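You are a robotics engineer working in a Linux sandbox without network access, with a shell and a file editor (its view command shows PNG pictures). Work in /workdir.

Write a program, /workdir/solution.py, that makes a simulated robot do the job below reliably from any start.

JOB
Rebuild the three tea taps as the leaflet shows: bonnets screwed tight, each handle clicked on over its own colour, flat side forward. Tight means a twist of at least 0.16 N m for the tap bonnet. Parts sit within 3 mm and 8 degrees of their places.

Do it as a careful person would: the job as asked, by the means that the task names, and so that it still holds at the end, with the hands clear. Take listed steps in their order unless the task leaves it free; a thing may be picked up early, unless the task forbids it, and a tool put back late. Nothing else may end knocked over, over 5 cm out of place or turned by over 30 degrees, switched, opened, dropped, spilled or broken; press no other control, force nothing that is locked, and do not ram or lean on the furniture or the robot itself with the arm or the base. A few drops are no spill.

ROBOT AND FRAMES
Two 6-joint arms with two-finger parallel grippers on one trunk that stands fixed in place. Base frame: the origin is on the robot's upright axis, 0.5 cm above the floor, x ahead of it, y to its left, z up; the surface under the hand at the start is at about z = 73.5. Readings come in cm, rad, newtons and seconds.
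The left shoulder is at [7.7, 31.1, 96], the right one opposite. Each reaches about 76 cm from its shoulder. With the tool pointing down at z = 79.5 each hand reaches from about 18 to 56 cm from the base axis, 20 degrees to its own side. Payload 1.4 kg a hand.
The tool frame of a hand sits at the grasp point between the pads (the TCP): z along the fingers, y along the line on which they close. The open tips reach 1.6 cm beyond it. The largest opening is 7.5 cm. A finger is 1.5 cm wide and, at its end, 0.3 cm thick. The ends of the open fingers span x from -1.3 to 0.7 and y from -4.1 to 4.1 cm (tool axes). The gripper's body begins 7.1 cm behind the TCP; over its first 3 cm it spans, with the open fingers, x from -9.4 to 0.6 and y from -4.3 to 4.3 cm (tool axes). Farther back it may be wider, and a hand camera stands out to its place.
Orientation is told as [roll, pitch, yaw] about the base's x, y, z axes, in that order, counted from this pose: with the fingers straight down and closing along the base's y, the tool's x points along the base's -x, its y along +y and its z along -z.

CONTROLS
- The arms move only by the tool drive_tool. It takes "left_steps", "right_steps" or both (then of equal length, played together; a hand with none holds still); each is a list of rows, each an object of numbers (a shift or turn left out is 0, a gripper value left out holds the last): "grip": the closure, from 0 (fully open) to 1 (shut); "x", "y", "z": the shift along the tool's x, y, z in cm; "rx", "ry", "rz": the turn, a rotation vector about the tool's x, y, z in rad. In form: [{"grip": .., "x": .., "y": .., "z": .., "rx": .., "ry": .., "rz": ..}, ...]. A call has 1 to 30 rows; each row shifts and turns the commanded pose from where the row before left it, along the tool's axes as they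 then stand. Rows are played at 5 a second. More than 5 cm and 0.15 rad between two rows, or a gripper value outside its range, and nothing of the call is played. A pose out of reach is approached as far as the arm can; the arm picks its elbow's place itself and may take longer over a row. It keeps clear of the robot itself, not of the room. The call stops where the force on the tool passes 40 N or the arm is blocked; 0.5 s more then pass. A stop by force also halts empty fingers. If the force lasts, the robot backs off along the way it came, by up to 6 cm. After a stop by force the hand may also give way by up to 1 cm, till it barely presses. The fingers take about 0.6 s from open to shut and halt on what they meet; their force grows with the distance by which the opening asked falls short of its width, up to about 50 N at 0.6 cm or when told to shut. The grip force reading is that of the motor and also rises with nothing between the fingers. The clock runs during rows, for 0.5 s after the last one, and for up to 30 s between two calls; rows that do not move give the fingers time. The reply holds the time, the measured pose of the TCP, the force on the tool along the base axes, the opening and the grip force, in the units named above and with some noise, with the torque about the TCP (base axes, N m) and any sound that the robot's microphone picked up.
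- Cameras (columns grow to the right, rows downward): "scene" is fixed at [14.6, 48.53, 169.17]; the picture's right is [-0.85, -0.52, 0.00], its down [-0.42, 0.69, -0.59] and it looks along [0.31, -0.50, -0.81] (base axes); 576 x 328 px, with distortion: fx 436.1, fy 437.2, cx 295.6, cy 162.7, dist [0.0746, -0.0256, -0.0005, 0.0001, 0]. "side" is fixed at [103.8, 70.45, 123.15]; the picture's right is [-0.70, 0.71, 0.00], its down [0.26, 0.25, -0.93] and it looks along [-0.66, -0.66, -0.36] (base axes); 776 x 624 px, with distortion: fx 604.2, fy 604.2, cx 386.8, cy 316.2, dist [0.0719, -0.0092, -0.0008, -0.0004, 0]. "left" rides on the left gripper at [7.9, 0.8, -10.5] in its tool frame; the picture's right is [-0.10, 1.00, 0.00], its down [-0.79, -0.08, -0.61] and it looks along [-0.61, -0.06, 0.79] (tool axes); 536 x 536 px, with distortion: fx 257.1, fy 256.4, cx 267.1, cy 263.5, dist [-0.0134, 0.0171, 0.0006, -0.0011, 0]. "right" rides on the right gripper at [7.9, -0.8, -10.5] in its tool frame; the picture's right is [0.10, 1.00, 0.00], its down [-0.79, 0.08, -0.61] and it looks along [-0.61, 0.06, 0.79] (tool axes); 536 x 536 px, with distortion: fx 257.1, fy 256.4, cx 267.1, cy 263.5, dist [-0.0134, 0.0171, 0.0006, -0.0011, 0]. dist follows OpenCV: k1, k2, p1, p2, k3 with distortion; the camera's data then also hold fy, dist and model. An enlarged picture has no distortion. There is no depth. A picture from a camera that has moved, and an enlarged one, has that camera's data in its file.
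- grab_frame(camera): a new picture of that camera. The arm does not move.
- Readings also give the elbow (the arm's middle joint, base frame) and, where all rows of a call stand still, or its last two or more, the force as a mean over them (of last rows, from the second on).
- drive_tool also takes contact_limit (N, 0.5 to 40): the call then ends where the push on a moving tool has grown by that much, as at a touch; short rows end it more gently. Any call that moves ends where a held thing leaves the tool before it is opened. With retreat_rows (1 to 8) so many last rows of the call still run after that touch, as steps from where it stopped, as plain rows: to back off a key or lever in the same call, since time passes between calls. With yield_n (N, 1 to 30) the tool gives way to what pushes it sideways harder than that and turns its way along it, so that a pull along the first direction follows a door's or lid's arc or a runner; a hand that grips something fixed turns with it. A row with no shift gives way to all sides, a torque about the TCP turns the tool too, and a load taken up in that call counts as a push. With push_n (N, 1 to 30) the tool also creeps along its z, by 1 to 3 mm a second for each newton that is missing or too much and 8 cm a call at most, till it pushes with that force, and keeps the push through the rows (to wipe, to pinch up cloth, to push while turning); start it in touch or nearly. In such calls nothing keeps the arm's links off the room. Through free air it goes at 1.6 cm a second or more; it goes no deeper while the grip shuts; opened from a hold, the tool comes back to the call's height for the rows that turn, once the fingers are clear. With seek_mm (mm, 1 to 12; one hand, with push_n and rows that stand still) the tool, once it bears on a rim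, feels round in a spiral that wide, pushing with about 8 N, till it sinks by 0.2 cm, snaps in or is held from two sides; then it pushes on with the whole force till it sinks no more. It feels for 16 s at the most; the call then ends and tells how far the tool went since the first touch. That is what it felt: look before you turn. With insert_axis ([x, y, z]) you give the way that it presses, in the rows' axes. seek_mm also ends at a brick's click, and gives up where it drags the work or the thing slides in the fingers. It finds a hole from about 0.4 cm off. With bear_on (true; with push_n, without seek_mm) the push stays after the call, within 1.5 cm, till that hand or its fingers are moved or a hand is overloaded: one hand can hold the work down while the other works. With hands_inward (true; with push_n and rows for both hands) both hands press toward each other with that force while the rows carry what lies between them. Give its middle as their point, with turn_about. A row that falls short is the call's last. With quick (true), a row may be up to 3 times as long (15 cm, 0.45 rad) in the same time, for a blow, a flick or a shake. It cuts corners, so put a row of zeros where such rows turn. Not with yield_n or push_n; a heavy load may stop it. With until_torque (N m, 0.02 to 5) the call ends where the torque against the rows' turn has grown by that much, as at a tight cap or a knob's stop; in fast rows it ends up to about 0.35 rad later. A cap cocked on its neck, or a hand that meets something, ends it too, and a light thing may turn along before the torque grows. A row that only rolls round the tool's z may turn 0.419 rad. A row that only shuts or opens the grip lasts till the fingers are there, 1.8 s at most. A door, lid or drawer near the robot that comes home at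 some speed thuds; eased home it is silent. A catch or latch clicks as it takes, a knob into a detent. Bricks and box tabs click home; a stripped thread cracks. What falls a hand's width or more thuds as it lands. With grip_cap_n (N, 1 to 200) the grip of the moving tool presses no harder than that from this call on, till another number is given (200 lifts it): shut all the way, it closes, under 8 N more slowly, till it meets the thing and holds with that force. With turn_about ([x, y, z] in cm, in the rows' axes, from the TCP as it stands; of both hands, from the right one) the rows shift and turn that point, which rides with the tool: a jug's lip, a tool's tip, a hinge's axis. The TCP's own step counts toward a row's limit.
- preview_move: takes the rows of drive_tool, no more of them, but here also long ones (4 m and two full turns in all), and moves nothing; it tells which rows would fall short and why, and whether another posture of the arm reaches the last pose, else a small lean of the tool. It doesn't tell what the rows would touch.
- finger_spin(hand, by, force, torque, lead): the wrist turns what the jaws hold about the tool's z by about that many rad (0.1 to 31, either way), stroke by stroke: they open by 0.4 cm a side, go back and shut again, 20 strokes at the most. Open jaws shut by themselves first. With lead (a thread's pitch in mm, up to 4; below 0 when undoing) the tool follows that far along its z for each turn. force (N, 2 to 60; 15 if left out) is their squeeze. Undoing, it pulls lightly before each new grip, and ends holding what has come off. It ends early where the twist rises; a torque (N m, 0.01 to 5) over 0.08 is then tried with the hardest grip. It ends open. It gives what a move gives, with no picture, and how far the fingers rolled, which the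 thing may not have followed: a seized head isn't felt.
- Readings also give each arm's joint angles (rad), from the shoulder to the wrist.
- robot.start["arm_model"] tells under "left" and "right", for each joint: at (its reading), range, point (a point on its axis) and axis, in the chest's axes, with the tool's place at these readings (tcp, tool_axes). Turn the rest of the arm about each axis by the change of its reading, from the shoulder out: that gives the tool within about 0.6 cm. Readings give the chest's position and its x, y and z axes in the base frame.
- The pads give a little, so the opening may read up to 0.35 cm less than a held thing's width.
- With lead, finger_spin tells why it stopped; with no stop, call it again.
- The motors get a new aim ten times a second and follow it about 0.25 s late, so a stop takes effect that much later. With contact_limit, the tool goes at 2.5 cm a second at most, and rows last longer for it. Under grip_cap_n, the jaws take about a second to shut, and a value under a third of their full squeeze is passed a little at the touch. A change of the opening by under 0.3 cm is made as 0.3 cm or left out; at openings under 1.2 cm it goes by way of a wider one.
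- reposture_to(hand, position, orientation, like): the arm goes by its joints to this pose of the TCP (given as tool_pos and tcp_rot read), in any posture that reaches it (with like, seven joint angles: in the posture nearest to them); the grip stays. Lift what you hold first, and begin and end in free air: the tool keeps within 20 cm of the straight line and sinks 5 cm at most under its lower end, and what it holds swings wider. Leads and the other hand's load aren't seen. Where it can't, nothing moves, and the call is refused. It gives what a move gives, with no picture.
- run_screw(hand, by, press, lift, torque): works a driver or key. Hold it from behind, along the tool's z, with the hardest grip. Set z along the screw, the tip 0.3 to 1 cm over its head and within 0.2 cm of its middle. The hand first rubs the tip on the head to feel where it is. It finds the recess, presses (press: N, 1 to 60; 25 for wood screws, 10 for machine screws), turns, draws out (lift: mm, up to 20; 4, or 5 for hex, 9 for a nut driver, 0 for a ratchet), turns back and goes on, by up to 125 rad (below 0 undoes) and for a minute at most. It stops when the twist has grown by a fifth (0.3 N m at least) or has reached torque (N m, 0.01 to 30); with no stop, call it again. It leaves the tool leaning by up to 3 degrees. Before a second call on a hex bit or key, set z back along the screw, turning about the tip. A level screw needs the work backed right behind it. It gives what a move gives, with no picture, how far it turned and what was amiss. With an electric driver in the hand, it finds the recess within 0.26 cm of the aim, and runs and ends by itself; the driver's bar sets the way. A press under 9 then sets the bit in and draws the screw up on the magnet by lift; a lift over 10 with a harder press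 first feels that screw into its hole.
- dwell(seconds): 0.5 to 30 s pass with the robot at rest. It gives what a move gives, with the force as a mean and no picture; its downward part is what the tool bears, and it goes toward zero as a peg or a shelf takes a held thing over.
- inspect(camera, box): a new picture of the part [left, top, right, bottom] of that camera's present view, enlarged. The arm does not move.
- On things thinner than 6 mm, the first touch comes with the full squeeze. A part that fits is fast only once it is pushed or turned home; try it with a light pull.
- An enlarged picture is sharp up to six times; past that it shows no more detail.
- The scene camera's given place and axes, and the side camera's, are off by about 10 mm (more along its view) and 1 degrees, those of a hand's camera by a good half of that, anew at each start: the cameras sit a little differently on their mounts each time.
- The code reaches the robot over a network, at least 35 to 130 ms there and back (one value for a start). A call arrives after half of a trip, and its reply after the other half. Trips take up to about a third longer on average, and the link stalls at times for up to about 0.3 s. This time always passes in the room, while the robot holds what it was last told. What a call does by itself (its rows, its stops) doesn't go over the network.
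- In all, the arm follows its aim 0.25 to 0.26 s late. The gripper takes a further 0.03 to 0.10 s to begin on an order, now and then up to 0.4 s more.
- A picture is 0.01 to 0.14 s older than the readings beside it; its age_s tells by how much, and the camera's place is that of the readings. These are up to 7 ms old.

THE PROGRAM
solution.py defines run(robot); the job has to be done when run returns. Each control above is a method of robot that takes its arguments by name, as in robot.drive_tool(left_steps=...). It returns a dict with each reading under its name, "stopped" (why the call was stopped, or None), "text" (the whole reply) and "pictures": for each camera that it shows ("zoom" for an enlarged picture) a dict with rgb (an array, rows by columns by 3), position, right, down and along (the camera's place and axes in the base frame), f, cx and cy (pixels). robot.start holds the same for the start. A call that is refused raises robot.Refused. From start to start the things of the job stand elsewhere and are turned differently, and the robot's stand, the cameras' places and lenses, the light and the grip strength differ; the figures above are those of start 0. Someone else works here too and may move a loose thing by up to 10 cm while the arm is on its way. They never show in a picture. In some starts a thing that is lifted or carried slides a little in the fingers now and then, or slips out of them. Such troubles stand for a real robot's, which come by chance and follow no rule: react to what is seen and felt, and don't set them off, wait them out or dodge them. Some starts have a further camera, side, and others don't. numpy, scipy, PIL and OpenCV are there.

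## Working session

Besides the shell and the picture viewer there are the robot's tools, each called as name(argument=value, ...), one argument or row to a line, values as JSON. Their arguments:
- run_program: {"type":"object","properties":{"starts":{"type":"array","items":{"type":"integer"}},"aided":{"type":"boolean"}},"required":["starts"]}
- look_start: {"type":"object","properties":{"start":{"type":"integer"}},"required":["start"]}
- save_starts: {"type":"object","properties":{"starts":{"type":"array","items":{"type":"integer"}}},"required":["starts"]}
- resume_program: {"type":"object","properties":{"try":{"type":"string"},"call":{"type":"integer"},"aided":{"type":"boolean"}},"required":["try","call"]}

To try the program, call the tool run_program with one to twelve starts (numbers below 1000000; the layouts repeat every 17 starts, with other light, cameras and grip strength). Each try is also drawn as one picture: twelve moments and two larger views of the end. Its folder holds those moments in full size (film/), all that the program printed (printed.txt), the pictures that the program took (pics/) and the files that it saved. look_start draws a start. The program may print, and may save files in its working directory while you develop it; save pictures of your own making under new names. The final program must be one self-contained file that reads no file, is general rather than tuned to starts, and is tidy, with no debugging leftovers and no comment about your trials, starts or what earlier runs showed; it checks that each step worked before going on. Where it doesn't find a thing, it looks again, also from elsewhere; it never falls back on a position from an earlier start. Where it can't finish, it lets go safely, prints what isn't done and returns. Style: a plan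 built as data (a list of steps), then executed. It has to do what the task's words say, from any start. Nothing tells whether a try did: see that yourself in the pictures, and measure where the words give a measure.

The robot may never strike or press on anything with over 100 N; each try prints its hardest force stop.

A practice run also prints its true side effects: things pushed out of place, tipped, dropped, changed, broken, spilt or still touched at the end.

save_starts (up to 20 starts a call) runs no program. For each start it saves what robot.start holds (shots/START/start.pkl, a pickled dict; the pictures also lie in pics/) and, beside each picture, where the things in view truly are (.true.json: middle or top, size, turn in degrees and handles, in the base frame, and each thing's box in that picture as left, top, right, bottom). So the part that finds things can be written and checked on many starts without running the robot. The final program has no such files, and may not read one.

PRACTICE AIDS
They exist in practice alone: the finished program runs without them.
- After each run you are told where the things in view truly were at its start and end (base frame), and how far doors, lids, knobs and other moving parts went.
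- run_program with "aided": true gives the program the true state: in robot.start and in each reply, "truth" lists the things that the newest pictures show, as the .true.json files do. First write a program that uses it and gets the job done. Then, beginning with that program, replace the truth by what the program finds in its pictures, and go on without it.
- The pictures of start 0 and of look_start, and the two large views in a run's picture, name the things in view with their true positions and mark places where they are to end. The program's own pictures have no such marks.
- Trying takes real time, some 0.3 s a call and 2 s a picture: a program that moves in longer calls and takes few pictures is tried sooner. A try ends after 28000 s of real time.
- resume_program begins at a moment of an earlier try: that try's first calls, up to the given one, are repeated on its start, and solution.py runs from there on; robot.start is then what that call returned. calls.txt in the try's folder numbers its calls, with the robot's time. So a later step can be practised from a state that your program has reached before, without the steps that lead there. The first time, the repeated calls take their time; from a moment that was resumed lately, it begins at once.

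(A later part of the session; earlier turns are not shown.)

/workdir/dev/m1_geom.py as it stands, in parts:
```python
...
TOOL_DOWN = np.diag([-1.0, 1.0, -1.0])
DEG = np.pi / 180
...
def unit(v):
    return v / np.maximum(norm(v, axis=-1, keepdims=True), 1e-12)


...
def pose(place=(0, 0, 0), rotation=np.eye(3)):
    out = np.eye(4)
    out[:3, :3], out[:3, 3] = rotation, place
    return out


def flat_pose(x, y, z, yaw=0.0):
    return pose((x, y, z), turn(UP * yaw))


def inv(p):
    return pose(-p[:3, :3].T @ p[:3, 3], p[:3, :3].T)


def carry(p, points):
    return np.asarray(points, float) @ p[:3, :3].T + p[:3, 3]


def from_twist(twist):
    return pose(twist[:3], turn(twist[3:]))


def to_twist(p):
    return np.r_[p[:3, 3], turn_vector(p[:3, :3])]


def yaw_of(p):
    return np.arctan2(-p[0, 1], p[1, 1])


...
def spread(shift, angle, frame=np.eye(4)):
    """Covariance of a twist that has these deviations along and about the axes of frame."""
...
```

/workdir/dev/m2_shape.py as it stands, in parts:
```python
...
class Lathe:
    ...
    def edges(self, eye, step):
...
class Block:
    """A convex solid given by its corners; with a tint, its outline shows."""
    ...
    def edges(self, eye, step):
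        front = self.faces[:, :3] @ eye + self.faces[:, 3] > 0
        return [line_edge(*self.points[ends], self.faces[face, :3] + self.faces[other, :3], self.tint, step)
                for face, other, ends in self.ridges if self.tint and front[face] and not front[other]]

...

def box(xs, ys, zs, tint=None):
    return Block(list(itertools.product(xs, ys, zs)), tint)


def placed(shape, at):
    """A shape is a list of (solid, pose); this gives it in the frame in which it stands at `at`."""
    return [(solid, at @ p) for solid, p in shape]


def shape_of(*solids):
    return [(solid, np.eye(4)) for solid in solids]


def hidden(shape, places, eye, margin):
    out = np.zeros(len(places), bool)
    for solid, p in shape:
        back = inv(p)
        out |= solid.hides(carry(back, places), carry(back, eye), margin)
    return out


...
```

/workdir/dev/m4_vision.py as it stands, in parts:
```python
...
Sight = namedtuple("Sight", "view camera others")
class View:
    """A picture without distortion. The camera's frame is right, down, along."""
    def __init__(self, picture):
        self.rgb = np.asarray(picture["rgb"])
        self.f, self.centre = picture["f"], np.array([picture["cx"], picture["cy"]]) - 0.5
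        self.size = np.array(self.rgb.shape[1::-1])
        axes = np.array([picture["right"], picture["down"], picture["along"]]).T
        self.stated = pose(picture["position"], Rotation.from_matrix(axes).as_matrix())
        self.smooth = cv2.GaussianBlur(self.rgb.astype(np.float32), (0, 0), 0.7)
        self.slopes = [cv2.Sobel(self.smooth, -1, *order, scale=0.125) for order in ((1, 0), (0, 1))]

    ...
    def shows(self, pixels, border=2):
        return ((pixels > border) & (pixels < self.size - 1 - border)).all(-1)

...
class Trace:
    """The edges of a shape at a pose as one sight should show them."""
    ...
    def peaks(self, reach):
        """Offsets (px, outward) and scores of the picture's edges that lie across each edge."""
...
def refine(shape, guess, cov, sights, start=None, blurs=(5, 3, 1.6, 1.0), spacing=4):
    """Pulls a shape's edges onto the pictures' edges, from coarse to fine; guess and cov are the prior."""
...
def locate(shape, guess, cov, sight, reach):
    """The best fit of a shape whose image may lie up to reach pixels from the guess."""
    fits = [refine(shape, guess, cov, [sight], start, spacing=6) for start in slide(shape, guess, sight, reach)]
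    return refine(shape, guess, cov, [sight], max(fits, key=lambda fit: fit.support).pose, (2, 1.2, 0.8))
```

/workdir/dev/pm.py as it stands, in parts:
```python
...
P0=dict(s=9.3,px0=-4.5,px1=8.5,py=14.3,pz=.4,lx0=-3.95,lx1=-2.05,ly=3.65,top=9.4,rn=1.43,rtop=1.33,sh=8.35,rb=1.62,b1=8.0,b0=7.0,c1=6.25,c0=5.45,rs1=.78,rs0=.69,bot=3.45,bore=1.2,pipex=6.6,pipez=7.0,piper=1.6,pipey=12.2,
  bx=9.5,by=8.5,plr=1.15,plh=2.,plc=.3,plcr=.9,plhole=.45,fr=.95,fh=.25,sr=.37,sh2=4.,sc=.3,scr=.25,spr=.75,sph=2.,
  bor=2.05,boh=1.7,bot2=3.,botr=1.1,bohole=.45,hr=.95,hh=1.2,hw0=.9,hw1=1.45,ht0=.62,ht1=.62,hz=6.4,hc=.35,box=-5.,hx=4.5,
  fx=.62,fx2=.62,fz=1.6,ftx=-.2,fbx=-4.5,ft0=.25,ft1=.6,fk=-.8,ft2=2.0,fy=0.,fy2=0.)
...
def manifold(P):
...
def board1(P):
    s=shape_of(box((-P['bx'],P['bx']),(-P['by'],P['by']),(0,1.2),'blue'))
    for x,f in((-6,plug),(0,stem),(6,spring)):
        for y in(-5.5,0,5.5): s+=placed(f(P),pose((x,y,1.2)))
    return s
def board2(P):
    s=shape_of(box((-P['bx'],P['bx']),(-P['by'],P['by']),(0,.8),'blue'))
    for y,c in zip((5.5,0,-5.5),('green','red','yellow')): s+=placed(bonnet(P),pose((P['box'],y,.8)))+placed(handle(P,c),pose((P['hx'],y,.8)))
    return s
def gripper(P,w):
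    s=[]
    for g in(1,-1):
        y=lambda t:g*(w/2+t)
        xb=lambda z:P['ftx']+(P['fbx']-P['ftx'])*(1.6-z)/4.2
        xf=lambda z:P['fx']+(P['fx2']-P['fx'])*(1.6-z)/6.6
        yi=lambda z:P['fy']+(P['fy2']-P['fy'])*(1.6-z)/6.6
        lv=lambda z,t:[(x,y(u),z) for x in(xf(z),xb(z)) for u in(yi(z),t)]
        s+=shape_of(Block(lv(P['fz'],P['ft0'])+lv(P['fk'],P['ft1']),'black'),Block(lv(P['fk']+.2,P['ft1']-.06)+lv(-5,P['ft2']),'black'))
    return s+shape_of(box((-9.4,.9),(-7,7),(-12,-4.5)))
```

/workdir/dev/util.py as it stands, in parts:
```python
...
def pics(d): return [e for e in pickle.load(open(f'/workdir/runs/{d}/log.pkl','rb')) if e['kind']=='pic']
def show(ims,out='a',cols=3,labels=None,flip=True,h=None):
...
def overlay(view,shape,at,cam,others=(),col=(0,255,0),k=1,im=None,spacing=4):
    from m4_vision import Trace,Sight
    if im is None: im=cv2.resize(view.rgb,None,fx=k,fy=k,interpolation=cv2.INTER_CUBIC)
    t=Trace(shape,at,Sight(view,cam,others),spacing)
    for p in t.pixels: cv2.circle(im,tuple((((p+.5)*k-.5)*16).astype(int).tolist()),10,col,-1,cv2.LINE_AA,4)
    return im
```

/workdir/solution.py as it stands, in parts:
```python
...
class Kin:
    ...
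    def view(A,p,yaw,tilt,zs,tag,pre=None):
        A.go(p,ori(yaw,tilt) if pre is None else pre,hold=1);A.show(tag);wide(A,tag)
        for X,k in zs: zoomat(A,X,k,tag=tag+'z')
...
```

View /workdir/tmp/a.png

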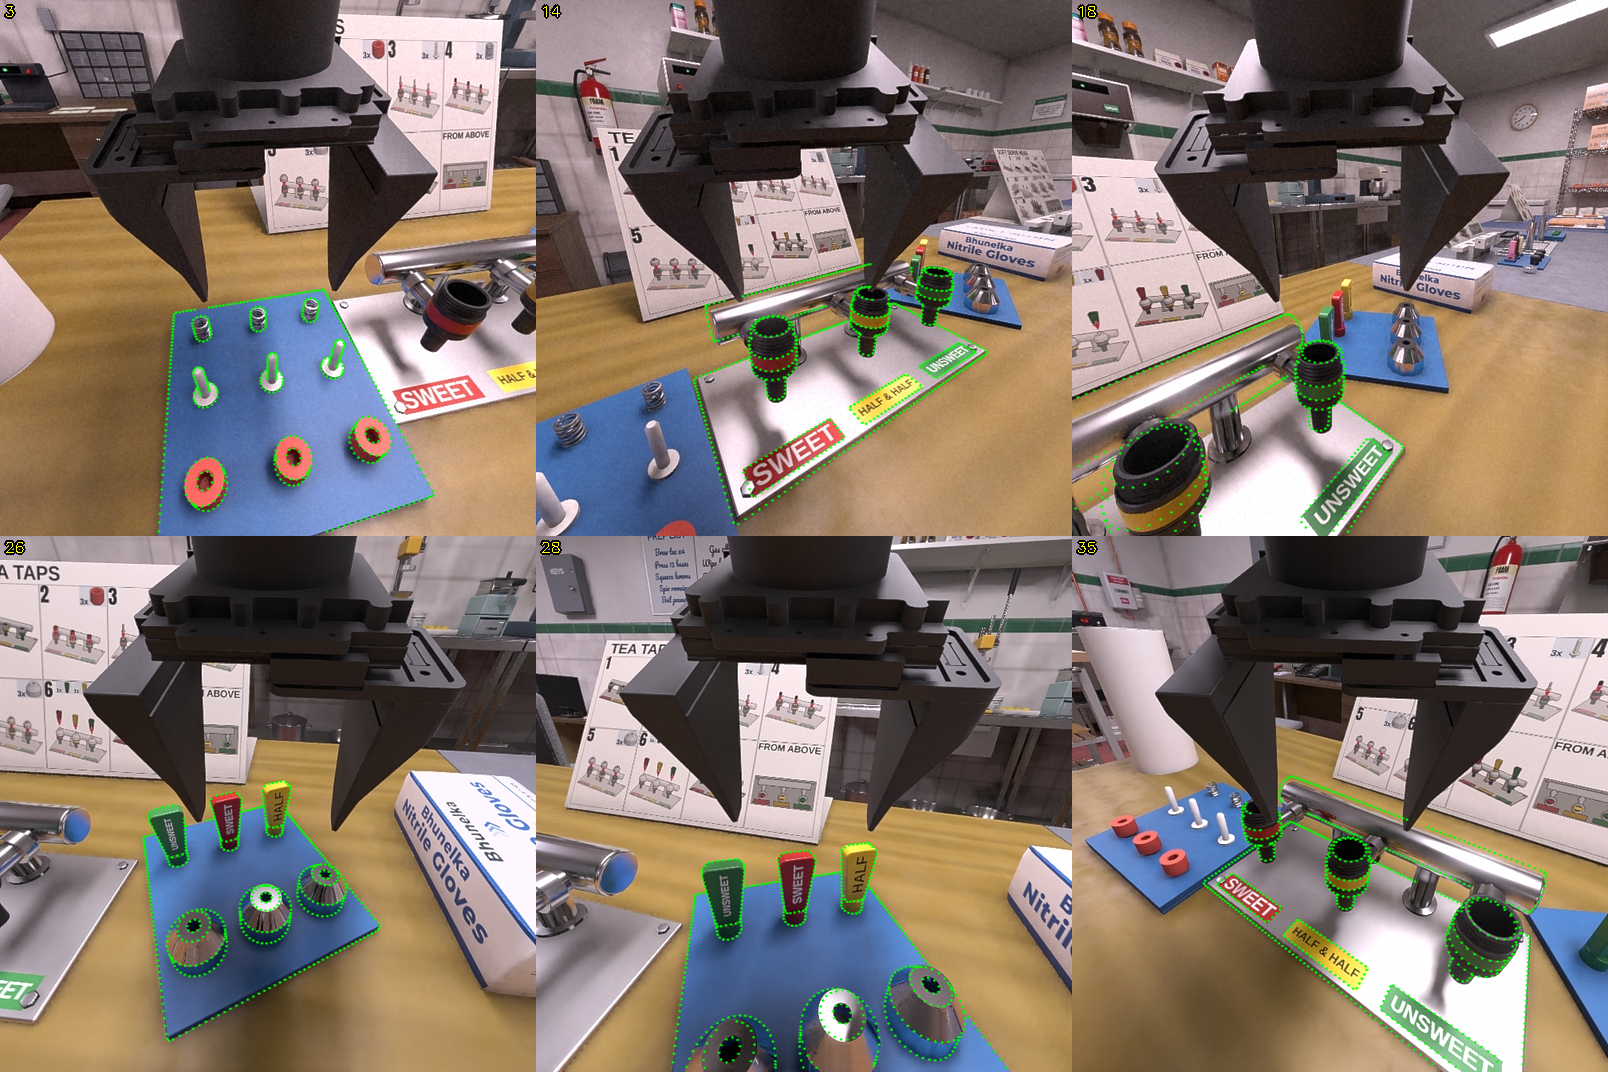

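```bash
cd /workdir; cat > dev/ba.py <<'E'
from pm import *
from scipy.spatial import cKDTree
def raw_edges(shape,eye,pitch):
    out=[]
    for solid,p in shape:
        local=carry(inv(p),eye)
        for rows in solid.edges(local,pitch*max(norm(local),8)):
            out.append(np.c_[carry(p,rows[:,:3]),.02*unit(rows[:,6:9])@p[:3,:3].T,.02*rows[:,9:]])
    return np.vstack(out)
def bundle(P,names,groups,blurs,sig=None,verbose=True):
    """groups: dict(at=pose, items=[(fn(P)->shape key, sight)], cov)"""
    P=dict(P);Pi=dict(P);n=len(names);h=1e-3
    for blur in blurs:
        cache={};data=[]
        for g in groups:
            Js=[];Os=[];Ss=[]
            for fn,s in g['items']:
                if fn not in cache: cache[fn]=[fn(P)]+[fn({**P,k:P[k]+h}) for k in names]
                sh=cache[fn];v=s.view
                if not hasattr(v,'c0'): v.c0=v.centre.copy()
                v.centre=v.c0+[P.get('du',0),P.get('dv',0)]
                t=Trace(sh[0],g['at'],s,5)
                if len(t.pixels)<3: continue
                eye=(inv(g['at'])@s.camera)[:3,3];r0=raw_edges(sh[0],eye,5/v.f)
                i0=cKDTree(np.c_[r0[:,:3],r0[:,6:]]).query(np.c_[t.places,.02*t.tints])[1];Jp=np.zeros((len(i0),n))
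                for j,k in enumerate(names):
                    if k in('du','dv'): Jp[:,j]=t.normals[:,int(k=='dv')];continue
                    r=raw_edges(sh[j+1],eye,5/v.f)
                    d=(r[i0] if len(r)==len(r0) else r[cKDTree(r).query(r0[i0])[1]])[:,:3]-t.places
                    Jp[:,j]=np.where(norm(d,axis=1)<40*h,(d*t.jacobian[:,:3]).sum(1)/h,0)
                o,sc=t.peaks(int(3*blur+4));Js.append(np.c_[t.jacobian,Jp]);Os.append(o);Ss.append(sc)
            data.append((np.vstack(Js),np.vstack(Os),np.vstack(Ss)))
        x=np.zeros(6*len(groups)+n)
        for w in np.linspace(1.2,.8,8)*blur:
            H=np.zeros((len(x),)*2);b=np.zeros(len(x));ip=np.arange(len(x)-n,len(x));sup=[]
            sg=np.array([(sig or {}).get(k,.3) for k in names]);H[ip,ip]+=1/sg**2;b[ip]-=np.array([P[k]-Pi[k] for k in names])/sg**2
            for i,(J,O,S) in enumerate(data):
                I=np.r_[6*i:6*i+6,ip];r=O-(J@x[I])[:,None];W=S*np.exp(-.5*(r/w)**2);tot=W.sum(1);tg=(W*O).sum(1)/(tot+1e-9);tr=tot/(tot+.3)/(1.5*w)**2
                H[np.ix_(I,I)]+=J.T@(J*tr[:,None]);b[I]+=J.T@(tr*tg);g=groups[i]
                pr=np.linalg.inv(g.get('cov',np.eye(6)));H[6*i:6*i+6,6*i:6*i+6]+=pr;b[6*i:6*i+6]-=pr@to_twist(inv(g.get('guess',g['at']))@g['at'])
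                sup.append((S*np.exp(-.5*(r/1.2)**2)).max(1).mean())
            x=np.linalg.solve(H,b)
        for i,g in enumerate(groups): g['at']=g['at']@from_twist(x[6*i:6*i+6]);g['sup']=sup[i]
        for j,k in enumerate(names): P[k]+=x[ip[j]]
        if verbose: print(blur,'%.3f'%np.mean(sup),end='; ',flush=True)
    sd=np.sqrt(np.diag(np.linalg.inv(H)))[ip]
    if verbose: print('\n'+', '.join('%s=%.3f(%d)'%(k,P[k],1000*s) for k,s in zip(names,sd)))
    return P
def scene(P):
    return board1(P)+placed(manifold(P),flat_pose(P['mx'],P['my'],0,P['ma']/10))+placed(board2(P),flat_pose(P['2x'],P['2y'],0,P['2a']/10))
E
cat > t.py <<'E'
import sys,time;sys.path.insert(0,'dev')
from util import *
from ba import *
P=dict(P0,du=0,dv=0,pipez=6.8,pipex=6.,piper=1.5)
init={(r,i):(t,T) for r,i,t,T in pickle.load(open('tmp/init.pkl','rb'))}
B=inv(flat_pose(51.1,19.7,0,1*DEG));O=dict(b1=np.eye(4),m=B@flat_pose(49.9,-5.6,0,-1.2*DEG),b2=B@flat_pose(57.75,-29.5,0,29*DEG))
for k,T in(('m',O['m']),('2',O['b2'])): P[k+'x'],P[k+'y'],P[k+'a']=T[0,3],T[1,3],10*yaw_of(T)
G=[]
for run in('006_start0','006_start17'):
  E=pics(run)
  for i,e in enumerate(E):
    if (run,i) in init:
        t,T=init[run,i];v=View(e['pic']);oth=placed(gripper(P,e['w']),inv(v.stated)@pose(e['p'],e['R']))
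        G.append(dict(at=T@inv(O[t]),items=[(scene,Sight(v,np.eye(4),oth))],id=(run,i),z=[],tag=t,T=T))
    elif e['tag'] in('b1z','b2z','mz'): G[-1]['z'].append((scene,Sight(View(e['pic']),np.eye(4),oth)))
M=[dict(at=g['T'],items=[(manifold,g['items'][0][1])]) for g in G if g['tag']=='m']
mn='px0 px1 py lx0 lx1 ly top sh b1 b0 c1 c0 bot pipex pipez piper pipey'.split()
P=bundle(P,mn,M,[4,3,2,1.5,1])
for g,m in zip([g for g in G if g['tag']=='m'],M): g['at']=m['at']@inv(O['m'])
gl='mx my ma 2x 2y 2a'.split()
P=bundle(P,gl,G,[8,6,4,3,2],dict.fromkeys(gl,3))
P=bundle(P,gl+mn+['s'],G,[2,1.5,1])
for g in G: g['items']+=g['z']
al=gl+mn+'s pz du dv rn rtop rb rs1 rs0 bore plr plh plc plcr plhole fr fh sr sh2 sc scr spr sph bor boh bot2 botr bohole hr hh hw0 hw1 ht0 ht1 hz hc box hx'.split()
P=bundle(P,al,G,[2.5,1.5,1,.8])
print([round(g['sup'],2) for g in G])
pickle.dump((P,{g['id']:g['at'] for g in G}),open('tmp/ba.pkl','wb'))
E
time OMP_NUM_THREADS=1 python3 t.py | sed 's/np.float64//g'
```

```text
4 0.591; 3 0.630; 2 0.653; 1.5 0.666; 1 0.673; 
px0=-4.163(13), px1=8.628(34), py=14.042(11), lx0=-3.888(13), lx1=-1.963(14), ly=3.698(7), top=9.459(16), sh=8.452(34), b1=8.013(16), b0=6.984(16), c1=6.213(19), c0=5.363(42), bot=3.216(21), pipex=6.274(26), pipez=6.706(23), piper=1.428(4), pipey=12.157(13)
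8 0.440; 6 0.535; 4 0.577; 3 0.585; 2 0.587; 
mx=-1.113(19), my=-22.994(11), ma=-0.273(11), 2x=6.038(46), 2y=-48.566(19), 2a=4.904(16)
2 0.637; 1.5 0.645; 1 0.648; 
mx=-1.078(11), my=-23.355(10), ma=-0.269(5), 2x=6.124(24), 2y=-49.294(19), 2a=4.899(8), px0=-4.222(7), px1=8.964(12), py=14.424(9), lx0=-3.934(7), lx1=-1.953(7), ly=3.792(7), top=9.755(7), sh=8.824(36), b1=8.248(9), b0=7.194(9), c1=6.373(13), c0=5.592(34), bot=3.353(14), pipex=6.442(13), pipez=6.993(10), piper=1.497(3), pipey=12.441(11), s=9.536(6)
2.5 0.643; 1.5 0.668; 1 0.672; 0.8 0.673; 
mx=-1.070(5), my=-23.374(4), ma=-0.280(3), 2x=6.122(13), 2y=-49.371(9), 2a=4.904(4), px0=-4.252(3), px1=8.834(5), py=14.381(4), lx0=-4.003(3), lx1=-2.016(3), ly=3.804(2), top=9.732(3), sh=8.649(8), b1=8.313(3), b0=7.296(3), c1=6.480(4), c0=5.615(10), bot=3.397(5), pipex=6.528(4), pipez=7.011(3), piper=1.587(1), pipey=12.370(5), s=9.536(3), pz=0.516(3), du=0.226(21), dv=0.159(20), rn=1.545(2), rtop=1.509(3), rb=1.698(1), rs1=0.840(4), rs0=0.736(2), bore=1.210(1), plr=1.150(0), plh=1.988(4), plc=0.389(5), plcr=0.859(8), plhole=0.439(2), fr=0.947(1), fh=0.326(4), sr=0.400(0), sh2=4.008(4), sc=0.249(6), scr=0.261(3), spr=0.726(1), sph=1.897(3), bor=2.092(0), boh=1.600(2), bot2=3.007(2), botr=1.204(1), bohole=0.476(1), hr=0.919(1), hh=1.276(24), hw0=0.881(2), hw1=1.438(2), ht0=0.605(6), ht1=0.625(4), hz=6.397(3), hc=0.235(7), box=-5.022(2), hx=4.520(3)
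[(0.73), (0.74), (0.65), (0.7), (0.71), (0.66), (0.68), (0.68), (0.68), (0.66), (0.7), (0.61), (0.67), (0.61), (0.68), (0.69), (0.7), (0.69), (0.75), (0.74), (0.68), (0.72), (0.7), (0.66), (0.7), (0.68), (0.67), (0.63), (0.65), (0.56), (0.65), (0.58), (0.65), (0.66), (0.67), (0.64)]
real	4m46.309s
user	4m45.536s
sys	0m0.716s
```

```bash
cd /workdir; cat > t.py <<'E'
import sys,time;sys.path.insert(0,'dev')
from util import *
from ba import *
P,A=pickle.load(open('tmp/ba.pkl','rb'));ims=[]
for run in('006_start0','006_start17'):
  E=pics(run)
  for i,j in[(0,1),(14,15),(20,21),(26,27),(35,36)]:
    a,b=View(E[i]['pic']),View(E[j]['pic']);k=b.f/a.f
    M=np.array([[k,0,0],[0,k,0]]);M[:,2]=b.centre-k*a.centre
    g=cv2.GaussianBlur(b.rgb.mean(2).astype(np.float32),(0,0),k*.6);w=cv2.warpAffine(g,M,(536,536),flags=cv2.WARP_INVERSE_MAP|cv2.INTER_LINEAR)
    ys,xs=np.nonzero(w>0);s=np.s_[ys.min()+4:ys.max()-4,xs.min()+4:xs.max()-4]
    c,W=cv2.findTransformECC(w[s].copy(),a.rgb.mean(2).astype(np.float32)[s].copy(),np.eye(2,3,dtype=np.float32),cv2.MOTION_AFFINE)
    m=np.array(w[s].shape[::-1])/2;print(run,i,'%.1f'%k,W@np.r_[m,1]-m,(W[:,:2].ravel()-[1,0,0,1])*100)
E=pics('006_start17')
for i,j in[(12,13),(22,23),(33,34),(30,31)]:
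    v=View(E[j]['pic']);im=overlay(v,scene(P),A['006_start17',i],np.eye(4),k=2,spacing=5);ims.append(im[100:900,150:950])
show(ims,'a',2)
E
python3 t.py
```

```text
006_start0 0 4.0 [0.241 0.202] [-0.05  -0.229 -0.138 -0.263]
006_start0 14 2.5 [0.187 0.109] [-0.024 -0.131 -0.075 -0.101]
006_start0 20 3.0 [0.169 0.105] [ 0.023 -0.086 -0.074 -0.106]
006_start0 26 4.0 [0.164 0.205] [-0.05  -0.331 -0.116 -0.324]
006_start0 35 2.5 [0.336 0.056] [-0.123 -0.081  0.019 -0.072]
006_start17 0 4.0 [0.196 0.102] [-0.035 -0.302 -0.076 -0.263]
006_start17 14 2.5 [0.194 0.081] [ 0.052 -0.172 -0.004 -0.263]
006_start17 20 3.0 [0.16  0.064] [ 0.191  0.087 -0.068  0.008]
006_start17 26 4.0 [0.213 0.112] [ 0.238 -0.318  0.19   0.571]
006_start17 35 2.5 [0.314 0.02 ] [-0.1   -0.164  0.043 -0.289]
```

View /workdir/tmp/a.png

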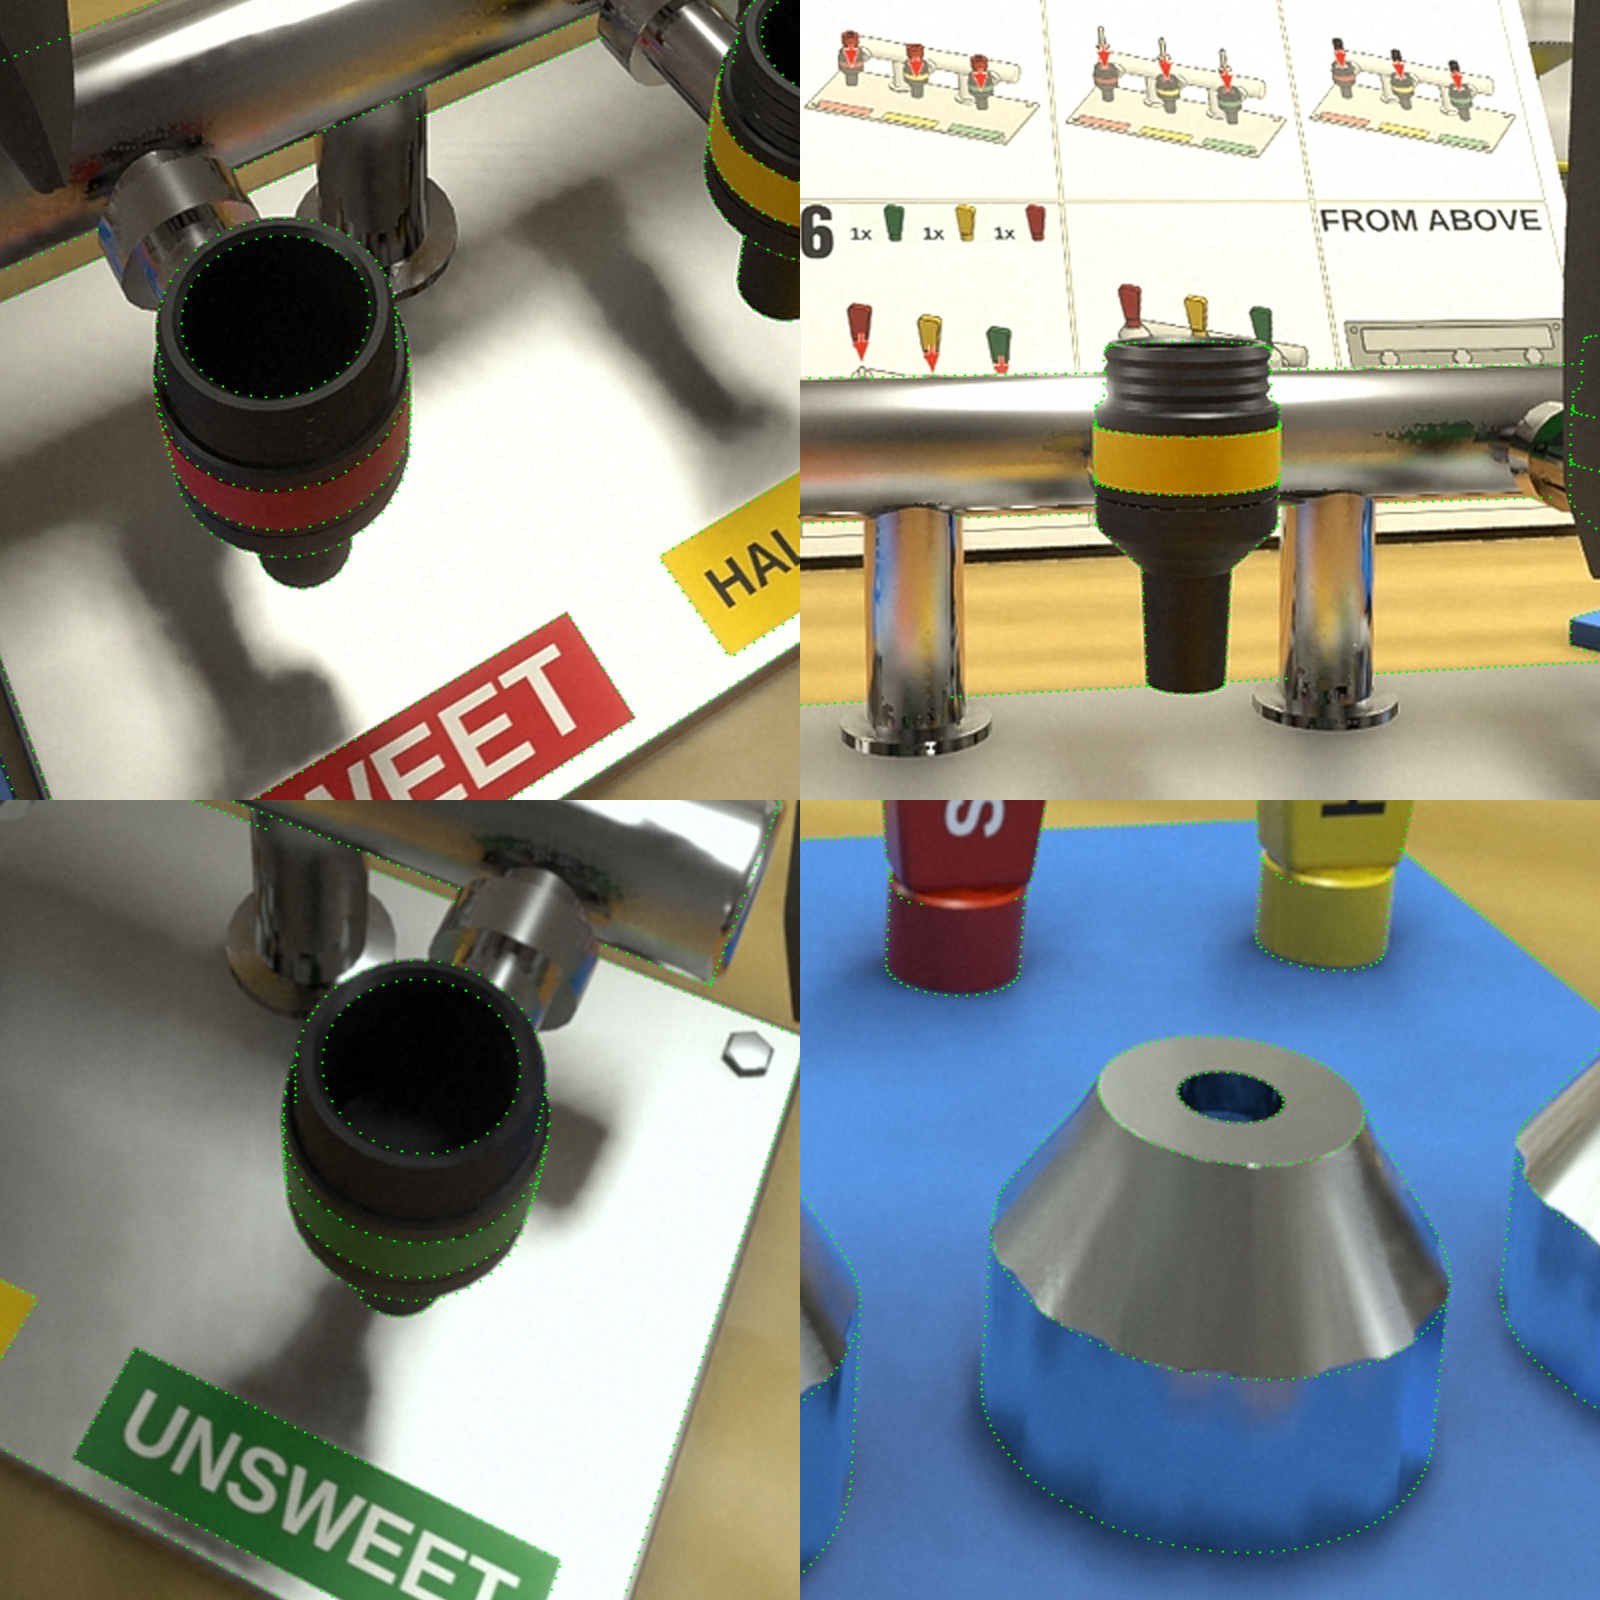

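```bash
cd /workdir; sed -i 's/picture\["cy"\]\]) - 0.5/picture["cy"]]) - 0.3/' dev/m4_vision.py
cat >> dev/util.py <<'E'
def undist(p):
    K=np.array([[p['f'],0,p['cx']-.3],[0,p.get('fy',p['f']),p['cy']-.3],[0,0,1]]);K2=K.copy();K2[1,1]=p['f']
    return {**p,'rgb':cv2.undistort(p['rgb'],K,np.array(p['dist'],float),None,K2)}
E
cat > t.py <<'E'
import sys,time;sys.path.insert(0,'dev')
from util import *
from ba import *
import functools
P=dict(P0);G=[];ims=[]
gf=functools.cache(lambda w:(lambda P:gripper(P,w)))
for run in('006_start0','006_start17','006_start34'):
  E=pics(run)
  for i in[42,45,48,51,54,57,60]:
    e=E[i];l=E[i-2];v=View(e['pic']);g=inv(v.stated)@pose(l['p'],l['R']);w=round(l['w'],1)
    f=locate(gripper(P,w),g,spread(1.5,.1),Sight(v,np.eye(4),()),90)
    G.append(dict(at=f.pose,items=[(gf(w),Sight(v,np.eye(4),()))]))
  for I in([0,3,14,16,43,46,49],[24,26,33,39]):
    it=[(gf(round(E[i]['w'],1)),Sight(View(E[i]['pic']),np.eye(4),())) for i in I];e=E[I[0]];g=inv(it[0][1].view.stated)@pose(e['p'],e['R'])
    f=locate(gripper(P,7.5),g,spread(.5,.01,inv(g)),it[0][1],30)
    G.append(dict(at=f.pose,items=it,guess=g,cov=spread(.5,.02,inv(g))))
P=bundle(P,'ftx fbx ft0 ft1 fk ft2 fy fy2'.split(),G,[6,4,3,2,1.5,1,1,.8])
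print([round(float(g['sup']),2) for g in G])
for g in G:
    if 'guess' in g: d=to_twist(g['guess']@inv(g['at']));print(d[:3],d[3:]/DEG)
for g,k in[(G[9],0),(G[11],0),(G[12],0),(G[16],0),(G[16],5),(G[17],0)]:
    fn,s=g['items'][k];own='guess' in g
    im=overlay(s.view,fn(P),g['at'],np.eye(4),k=2 if own else 1);ims.append(im[400:936,268:804] if own else im)
show(ims,'a',3)
E
time OMP_NUM_THREADS=1 python3 t.py
```

```text
6 0.394; 4 0.437; 3 0.474; 2 0.492; 1.5 0.500; 1 0.518; 1 0.535; 0.8 0.547; 
ftx=-0.488(7), fbx=-4.447(13), ft0=0.255(5), ft1=0.610(6), fk=-0.845(12), ft2=2.220(8), fy=-0.068(4), fy2=0.239(6)
[0.55, 0.64, 0.48, 0.57, 0.47, 0.45, 0.55, 0.62, 0.63, 0.67, 0.64, 0.48, 0.36, 0.43, 0.47, 0.56, 0.6, 0.63, 0.59, 0.65, 0.5, 0.62, 0.33, 0.46, 0.57, 0.61, 0.64]
[ 0.292  0.176 -0.315] [ 1.114 -0.546 -0.057]
[-0.547 -0.453  0.674] [ 0.791 -0.629  0.29 ]
[0.246 0.517 0.201] [ 0.34   0.625 -0.989]
[0.148 0.328 1.331] [ 1.518 -0.398  0.181]
[-0.096  0.147 -1.121] [ 1.083 -0.248 -0.136]
[-0.032 -0.105 -0.446] [ 1.443 -0.527  0.856]
real	0m9.886s
user	0m9.008s
sys	0m1.121s
```

View /workdir/tmp/a.png

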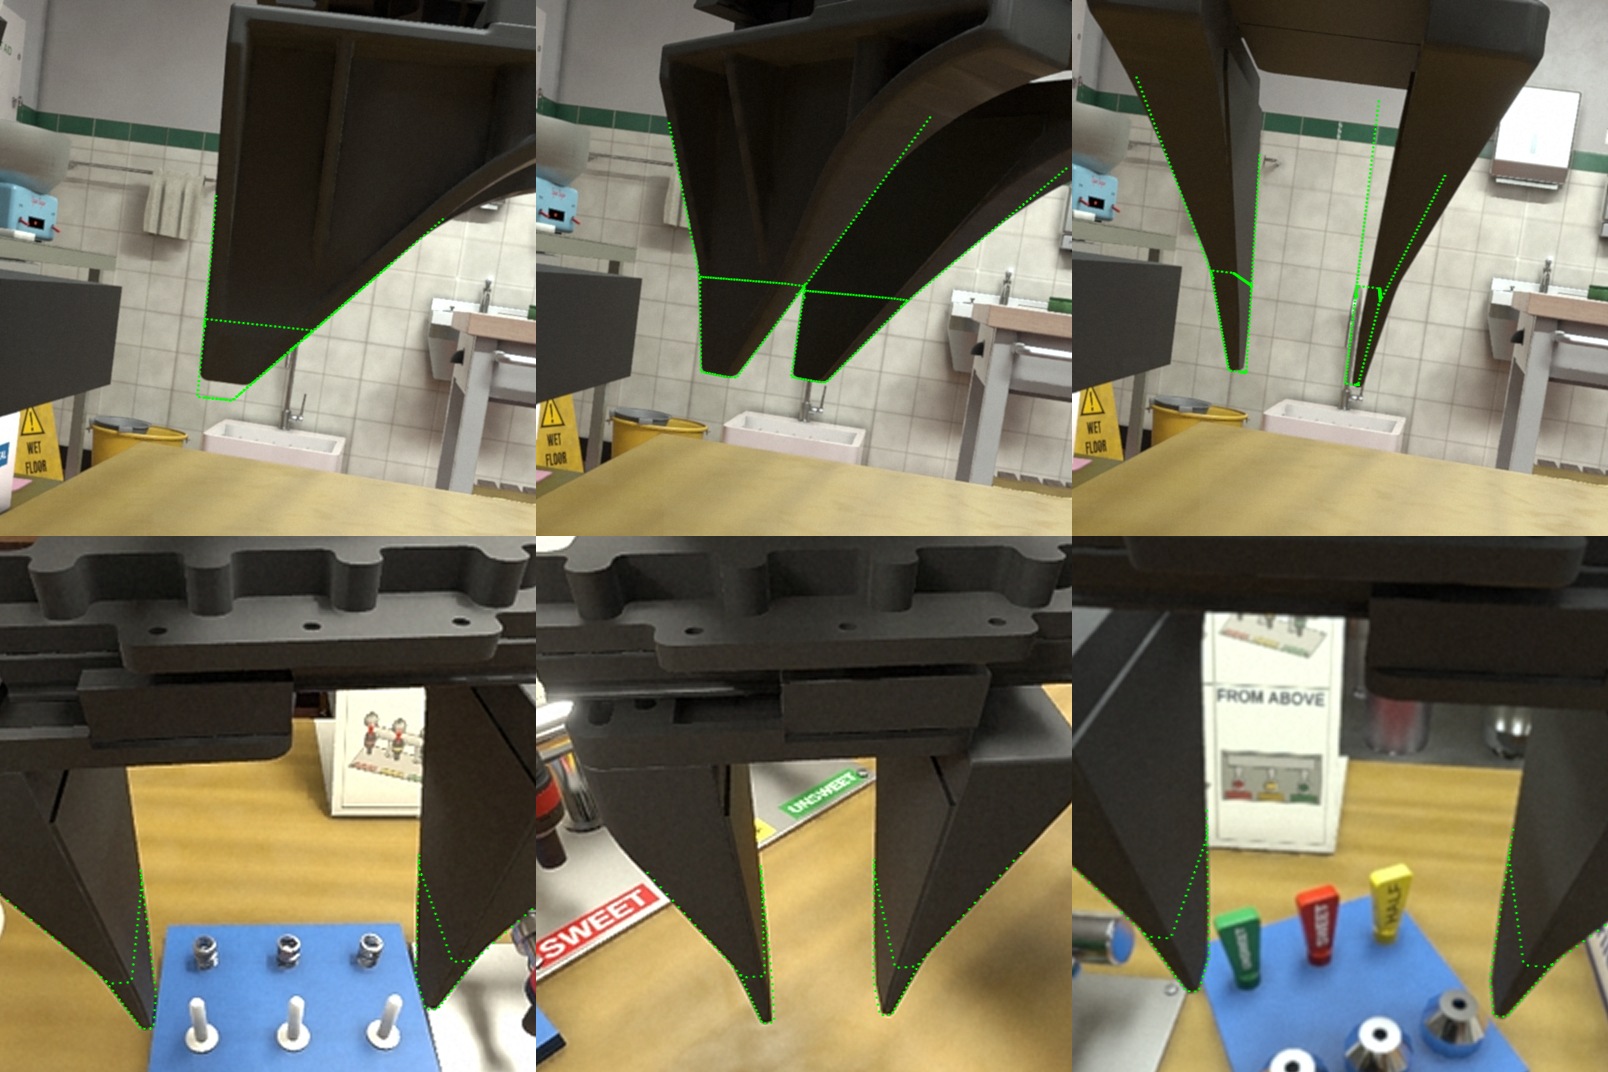

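```bash
cd /workdir; python3 - <<'E'
s=open('dev/m2_shape.py').read()
s=s.replace('''def box(xs''','''class Union:
    """Solids of one colour, of which only the common outline shows."""

    def __init__(self, *solids):
        self.solids = solids

    def edges(self, eye, step):
        out = []
        for solid in self.solids:
            rows = np.vstack([np.empty((0, 12)), *solid.edges(eye, step)])
            behind = eye + 2 * (rows[:, :3] + 0.04 * unit(rows[:, 6:9]) - eye)
            rest = shape_of(*(other for other in self.solids if other is not solid))
            out.append(rows[~hidden(rest, behind, eye, 0)])
        return out

    def hides(self, places, eye, margin):
        return hidden(shape_of(*self.solids), places, eye, margin)

    def corners(self):
        return np.vstack([solid.corners() for solid in self.solids])


def box(xs''')
open('dev/m2_shape.py','w').write(s)
s=open('dev/pm.py').read()
s=s[:s.index('def gripper')]+'''
P0.update(x0=-.42,x1=-2.9,x2=-4.6,x3=-7.,t0=.25,t1=.6,t2=1.3,t3=1.85,fy=-.03,fy2=.2,fx=.6,fx2=.6)
def gripper(P,w):
    s=[];Z=[1.6,P['fk'],-2.6,-4.]
    for g in(1,-1):
        lv=lambda k:[(x,g*(w/2+u),Z[k]) for x in(P['fx']+(P['fx2']-P['fx'])*(1.6-Z[k])/5.6,P['x%d'%k]) for u in(P['fy']+(P['fy2']-P['fy'])*(1.6-Z[k])/5.6,P['t%d'%k])]
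        s+=shape_of(Union(*[Block(lv(k)+lv(k+1),'black') for k in range(3)],Block(lv(3)+[(x,g*(w/2+u),-6) for x in(.6,-9) for u in(.25,2.8)])))
    return s+shape_of(box((-9.4,.6),(-7,7),(-12,-5.9)))
'''
open('dev/pm.py','w').write(s)
s=open('t.py').read()
s=s.replace("P=bundle(P,'ftx fbx ft0 ft1 fk ft2 fy fy2'.split(),G,[6,4,3,2,1.5,1,1,.8])","""
for k in range(1,17):
  st=pickle.load(open(f'shots/{k}/start.pkl','rb'))
  for sd in('left','right'):
    v=View(undist(st['pictures'][sd]));g=inv(v.stated)@pose(st[sd+'_tool_pos'],Rotation.from_euler('xyz',st[sd+'_tcp_rot']).as_matrix()@TOOL_DOWN);si=Sight(v,np.eye(4),())
    f=locate(gripper(P,7.5),g,spread(.5,.01,inv(g)),si,30)
    G.append(dict(at=f.pose,items=[(gf(7.5),si)],guess=g,cov=spread((.3,.3,.6),.006,inv(g))))
N='x0 x1 x2 x3 t0 t1 t2 t3 fk fy fy2 fx2'.split()
P=bundle(P,N,G,[4,3,2,1.5,1])
P=bundle(P,N,[g for g in G if g['sup']>.6],[2,1.5,1,1,.8])
D=np.array([to_twist(g['guess']@inv(g['at'])) for g in G if 'guess' in g])/[1,1,1,DEG,DEG,DEG];print(D[::2].mean(0),D[1::2].mean(0),D.std(0),abs(D).max(0))
""").replace("cov=spread(.5,.02,inv(g))","cov=spread((.3,.3,.6),.006,inv(g))").replace(";print(d[:3],d[3:]/DEG)","").replace("    G.append(dict(at=f.pose,items=[(gf(w)","    f=refine(gripper(P,w),g,spread(1.5,.1),[Sight(v,np.eye(4),())],f.pose,(14,10,7,5,3))\n    G.append(dict(at=f.pose,items=[(gf(w)")
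open('t.py','w').write(s)
E
time OMP_NUM_THREADS=1 python3 t.py
```

```text
4 0.708; 3 0.727; 2 0.749; 1.5 0.761; 1 0.772; 
x0=-0.485(7), x1=-2.760(14), x2=-4.248(14), x3=-5.830(22), t0=0.254(5), t1=0.667(6), t2=1.331(6), t3=1.921(8), fk=-0.902(11), fy=-0.058(3), fy2=0.195(4), fx2=0.644(9)
2 0.773; 1.5 0.776; 1 0.781; 1 0.782; 0.8 0.784; 
x0=-0.506(6), x1=-2.788(13), x2=-4.241(12), x3=-5.732(19), t0=0.264(5), t1=0.680(5), t2=1.326(6), t3=1.914(7), fk=-0.933(12), fy=-0.039(3), fy2=0.203(4), fx2=0.660(8)
[-0.121 -0.027 -0.112 -0.027  0.042  0.038] [-0.004  0.003  0.319  0.013 -0.009  0.179] [0.289 0.342 0.669 0.227 0.185 0.35 ] [0.759 0.796 1.692 0.514 0.418 0.996]
[0.69, 0.75, 0.7, 0.68, 0.61, 0.62, 0.75, 0.76, 0.78, 0.78, 0.81, 0.7, 0.75, 0.58, 0.67, 0.77, 0.76, 0.78, 0.65, 0.82, 0.72, 0.72, 0.58, 0.66, 0.77, 0.76, 0.8, 0.81, 0.87, 0.81, 0.84, 0.85, 0.86, 0.82, 0.83, 0.77, 0.87, 0.87, 0.79, 0.82, 0.85, 0.84, 0.9, 0.77, 0.83, 0.77, 0.86, 0.81, 0.81, 0.84, 0.85, 0.8, 0.83, 0.76, 0.82, 0.79, 0.86, 0.77, 0.82]
real	0m31.476s
user	0m30.432s
sys	0m1.255s
```

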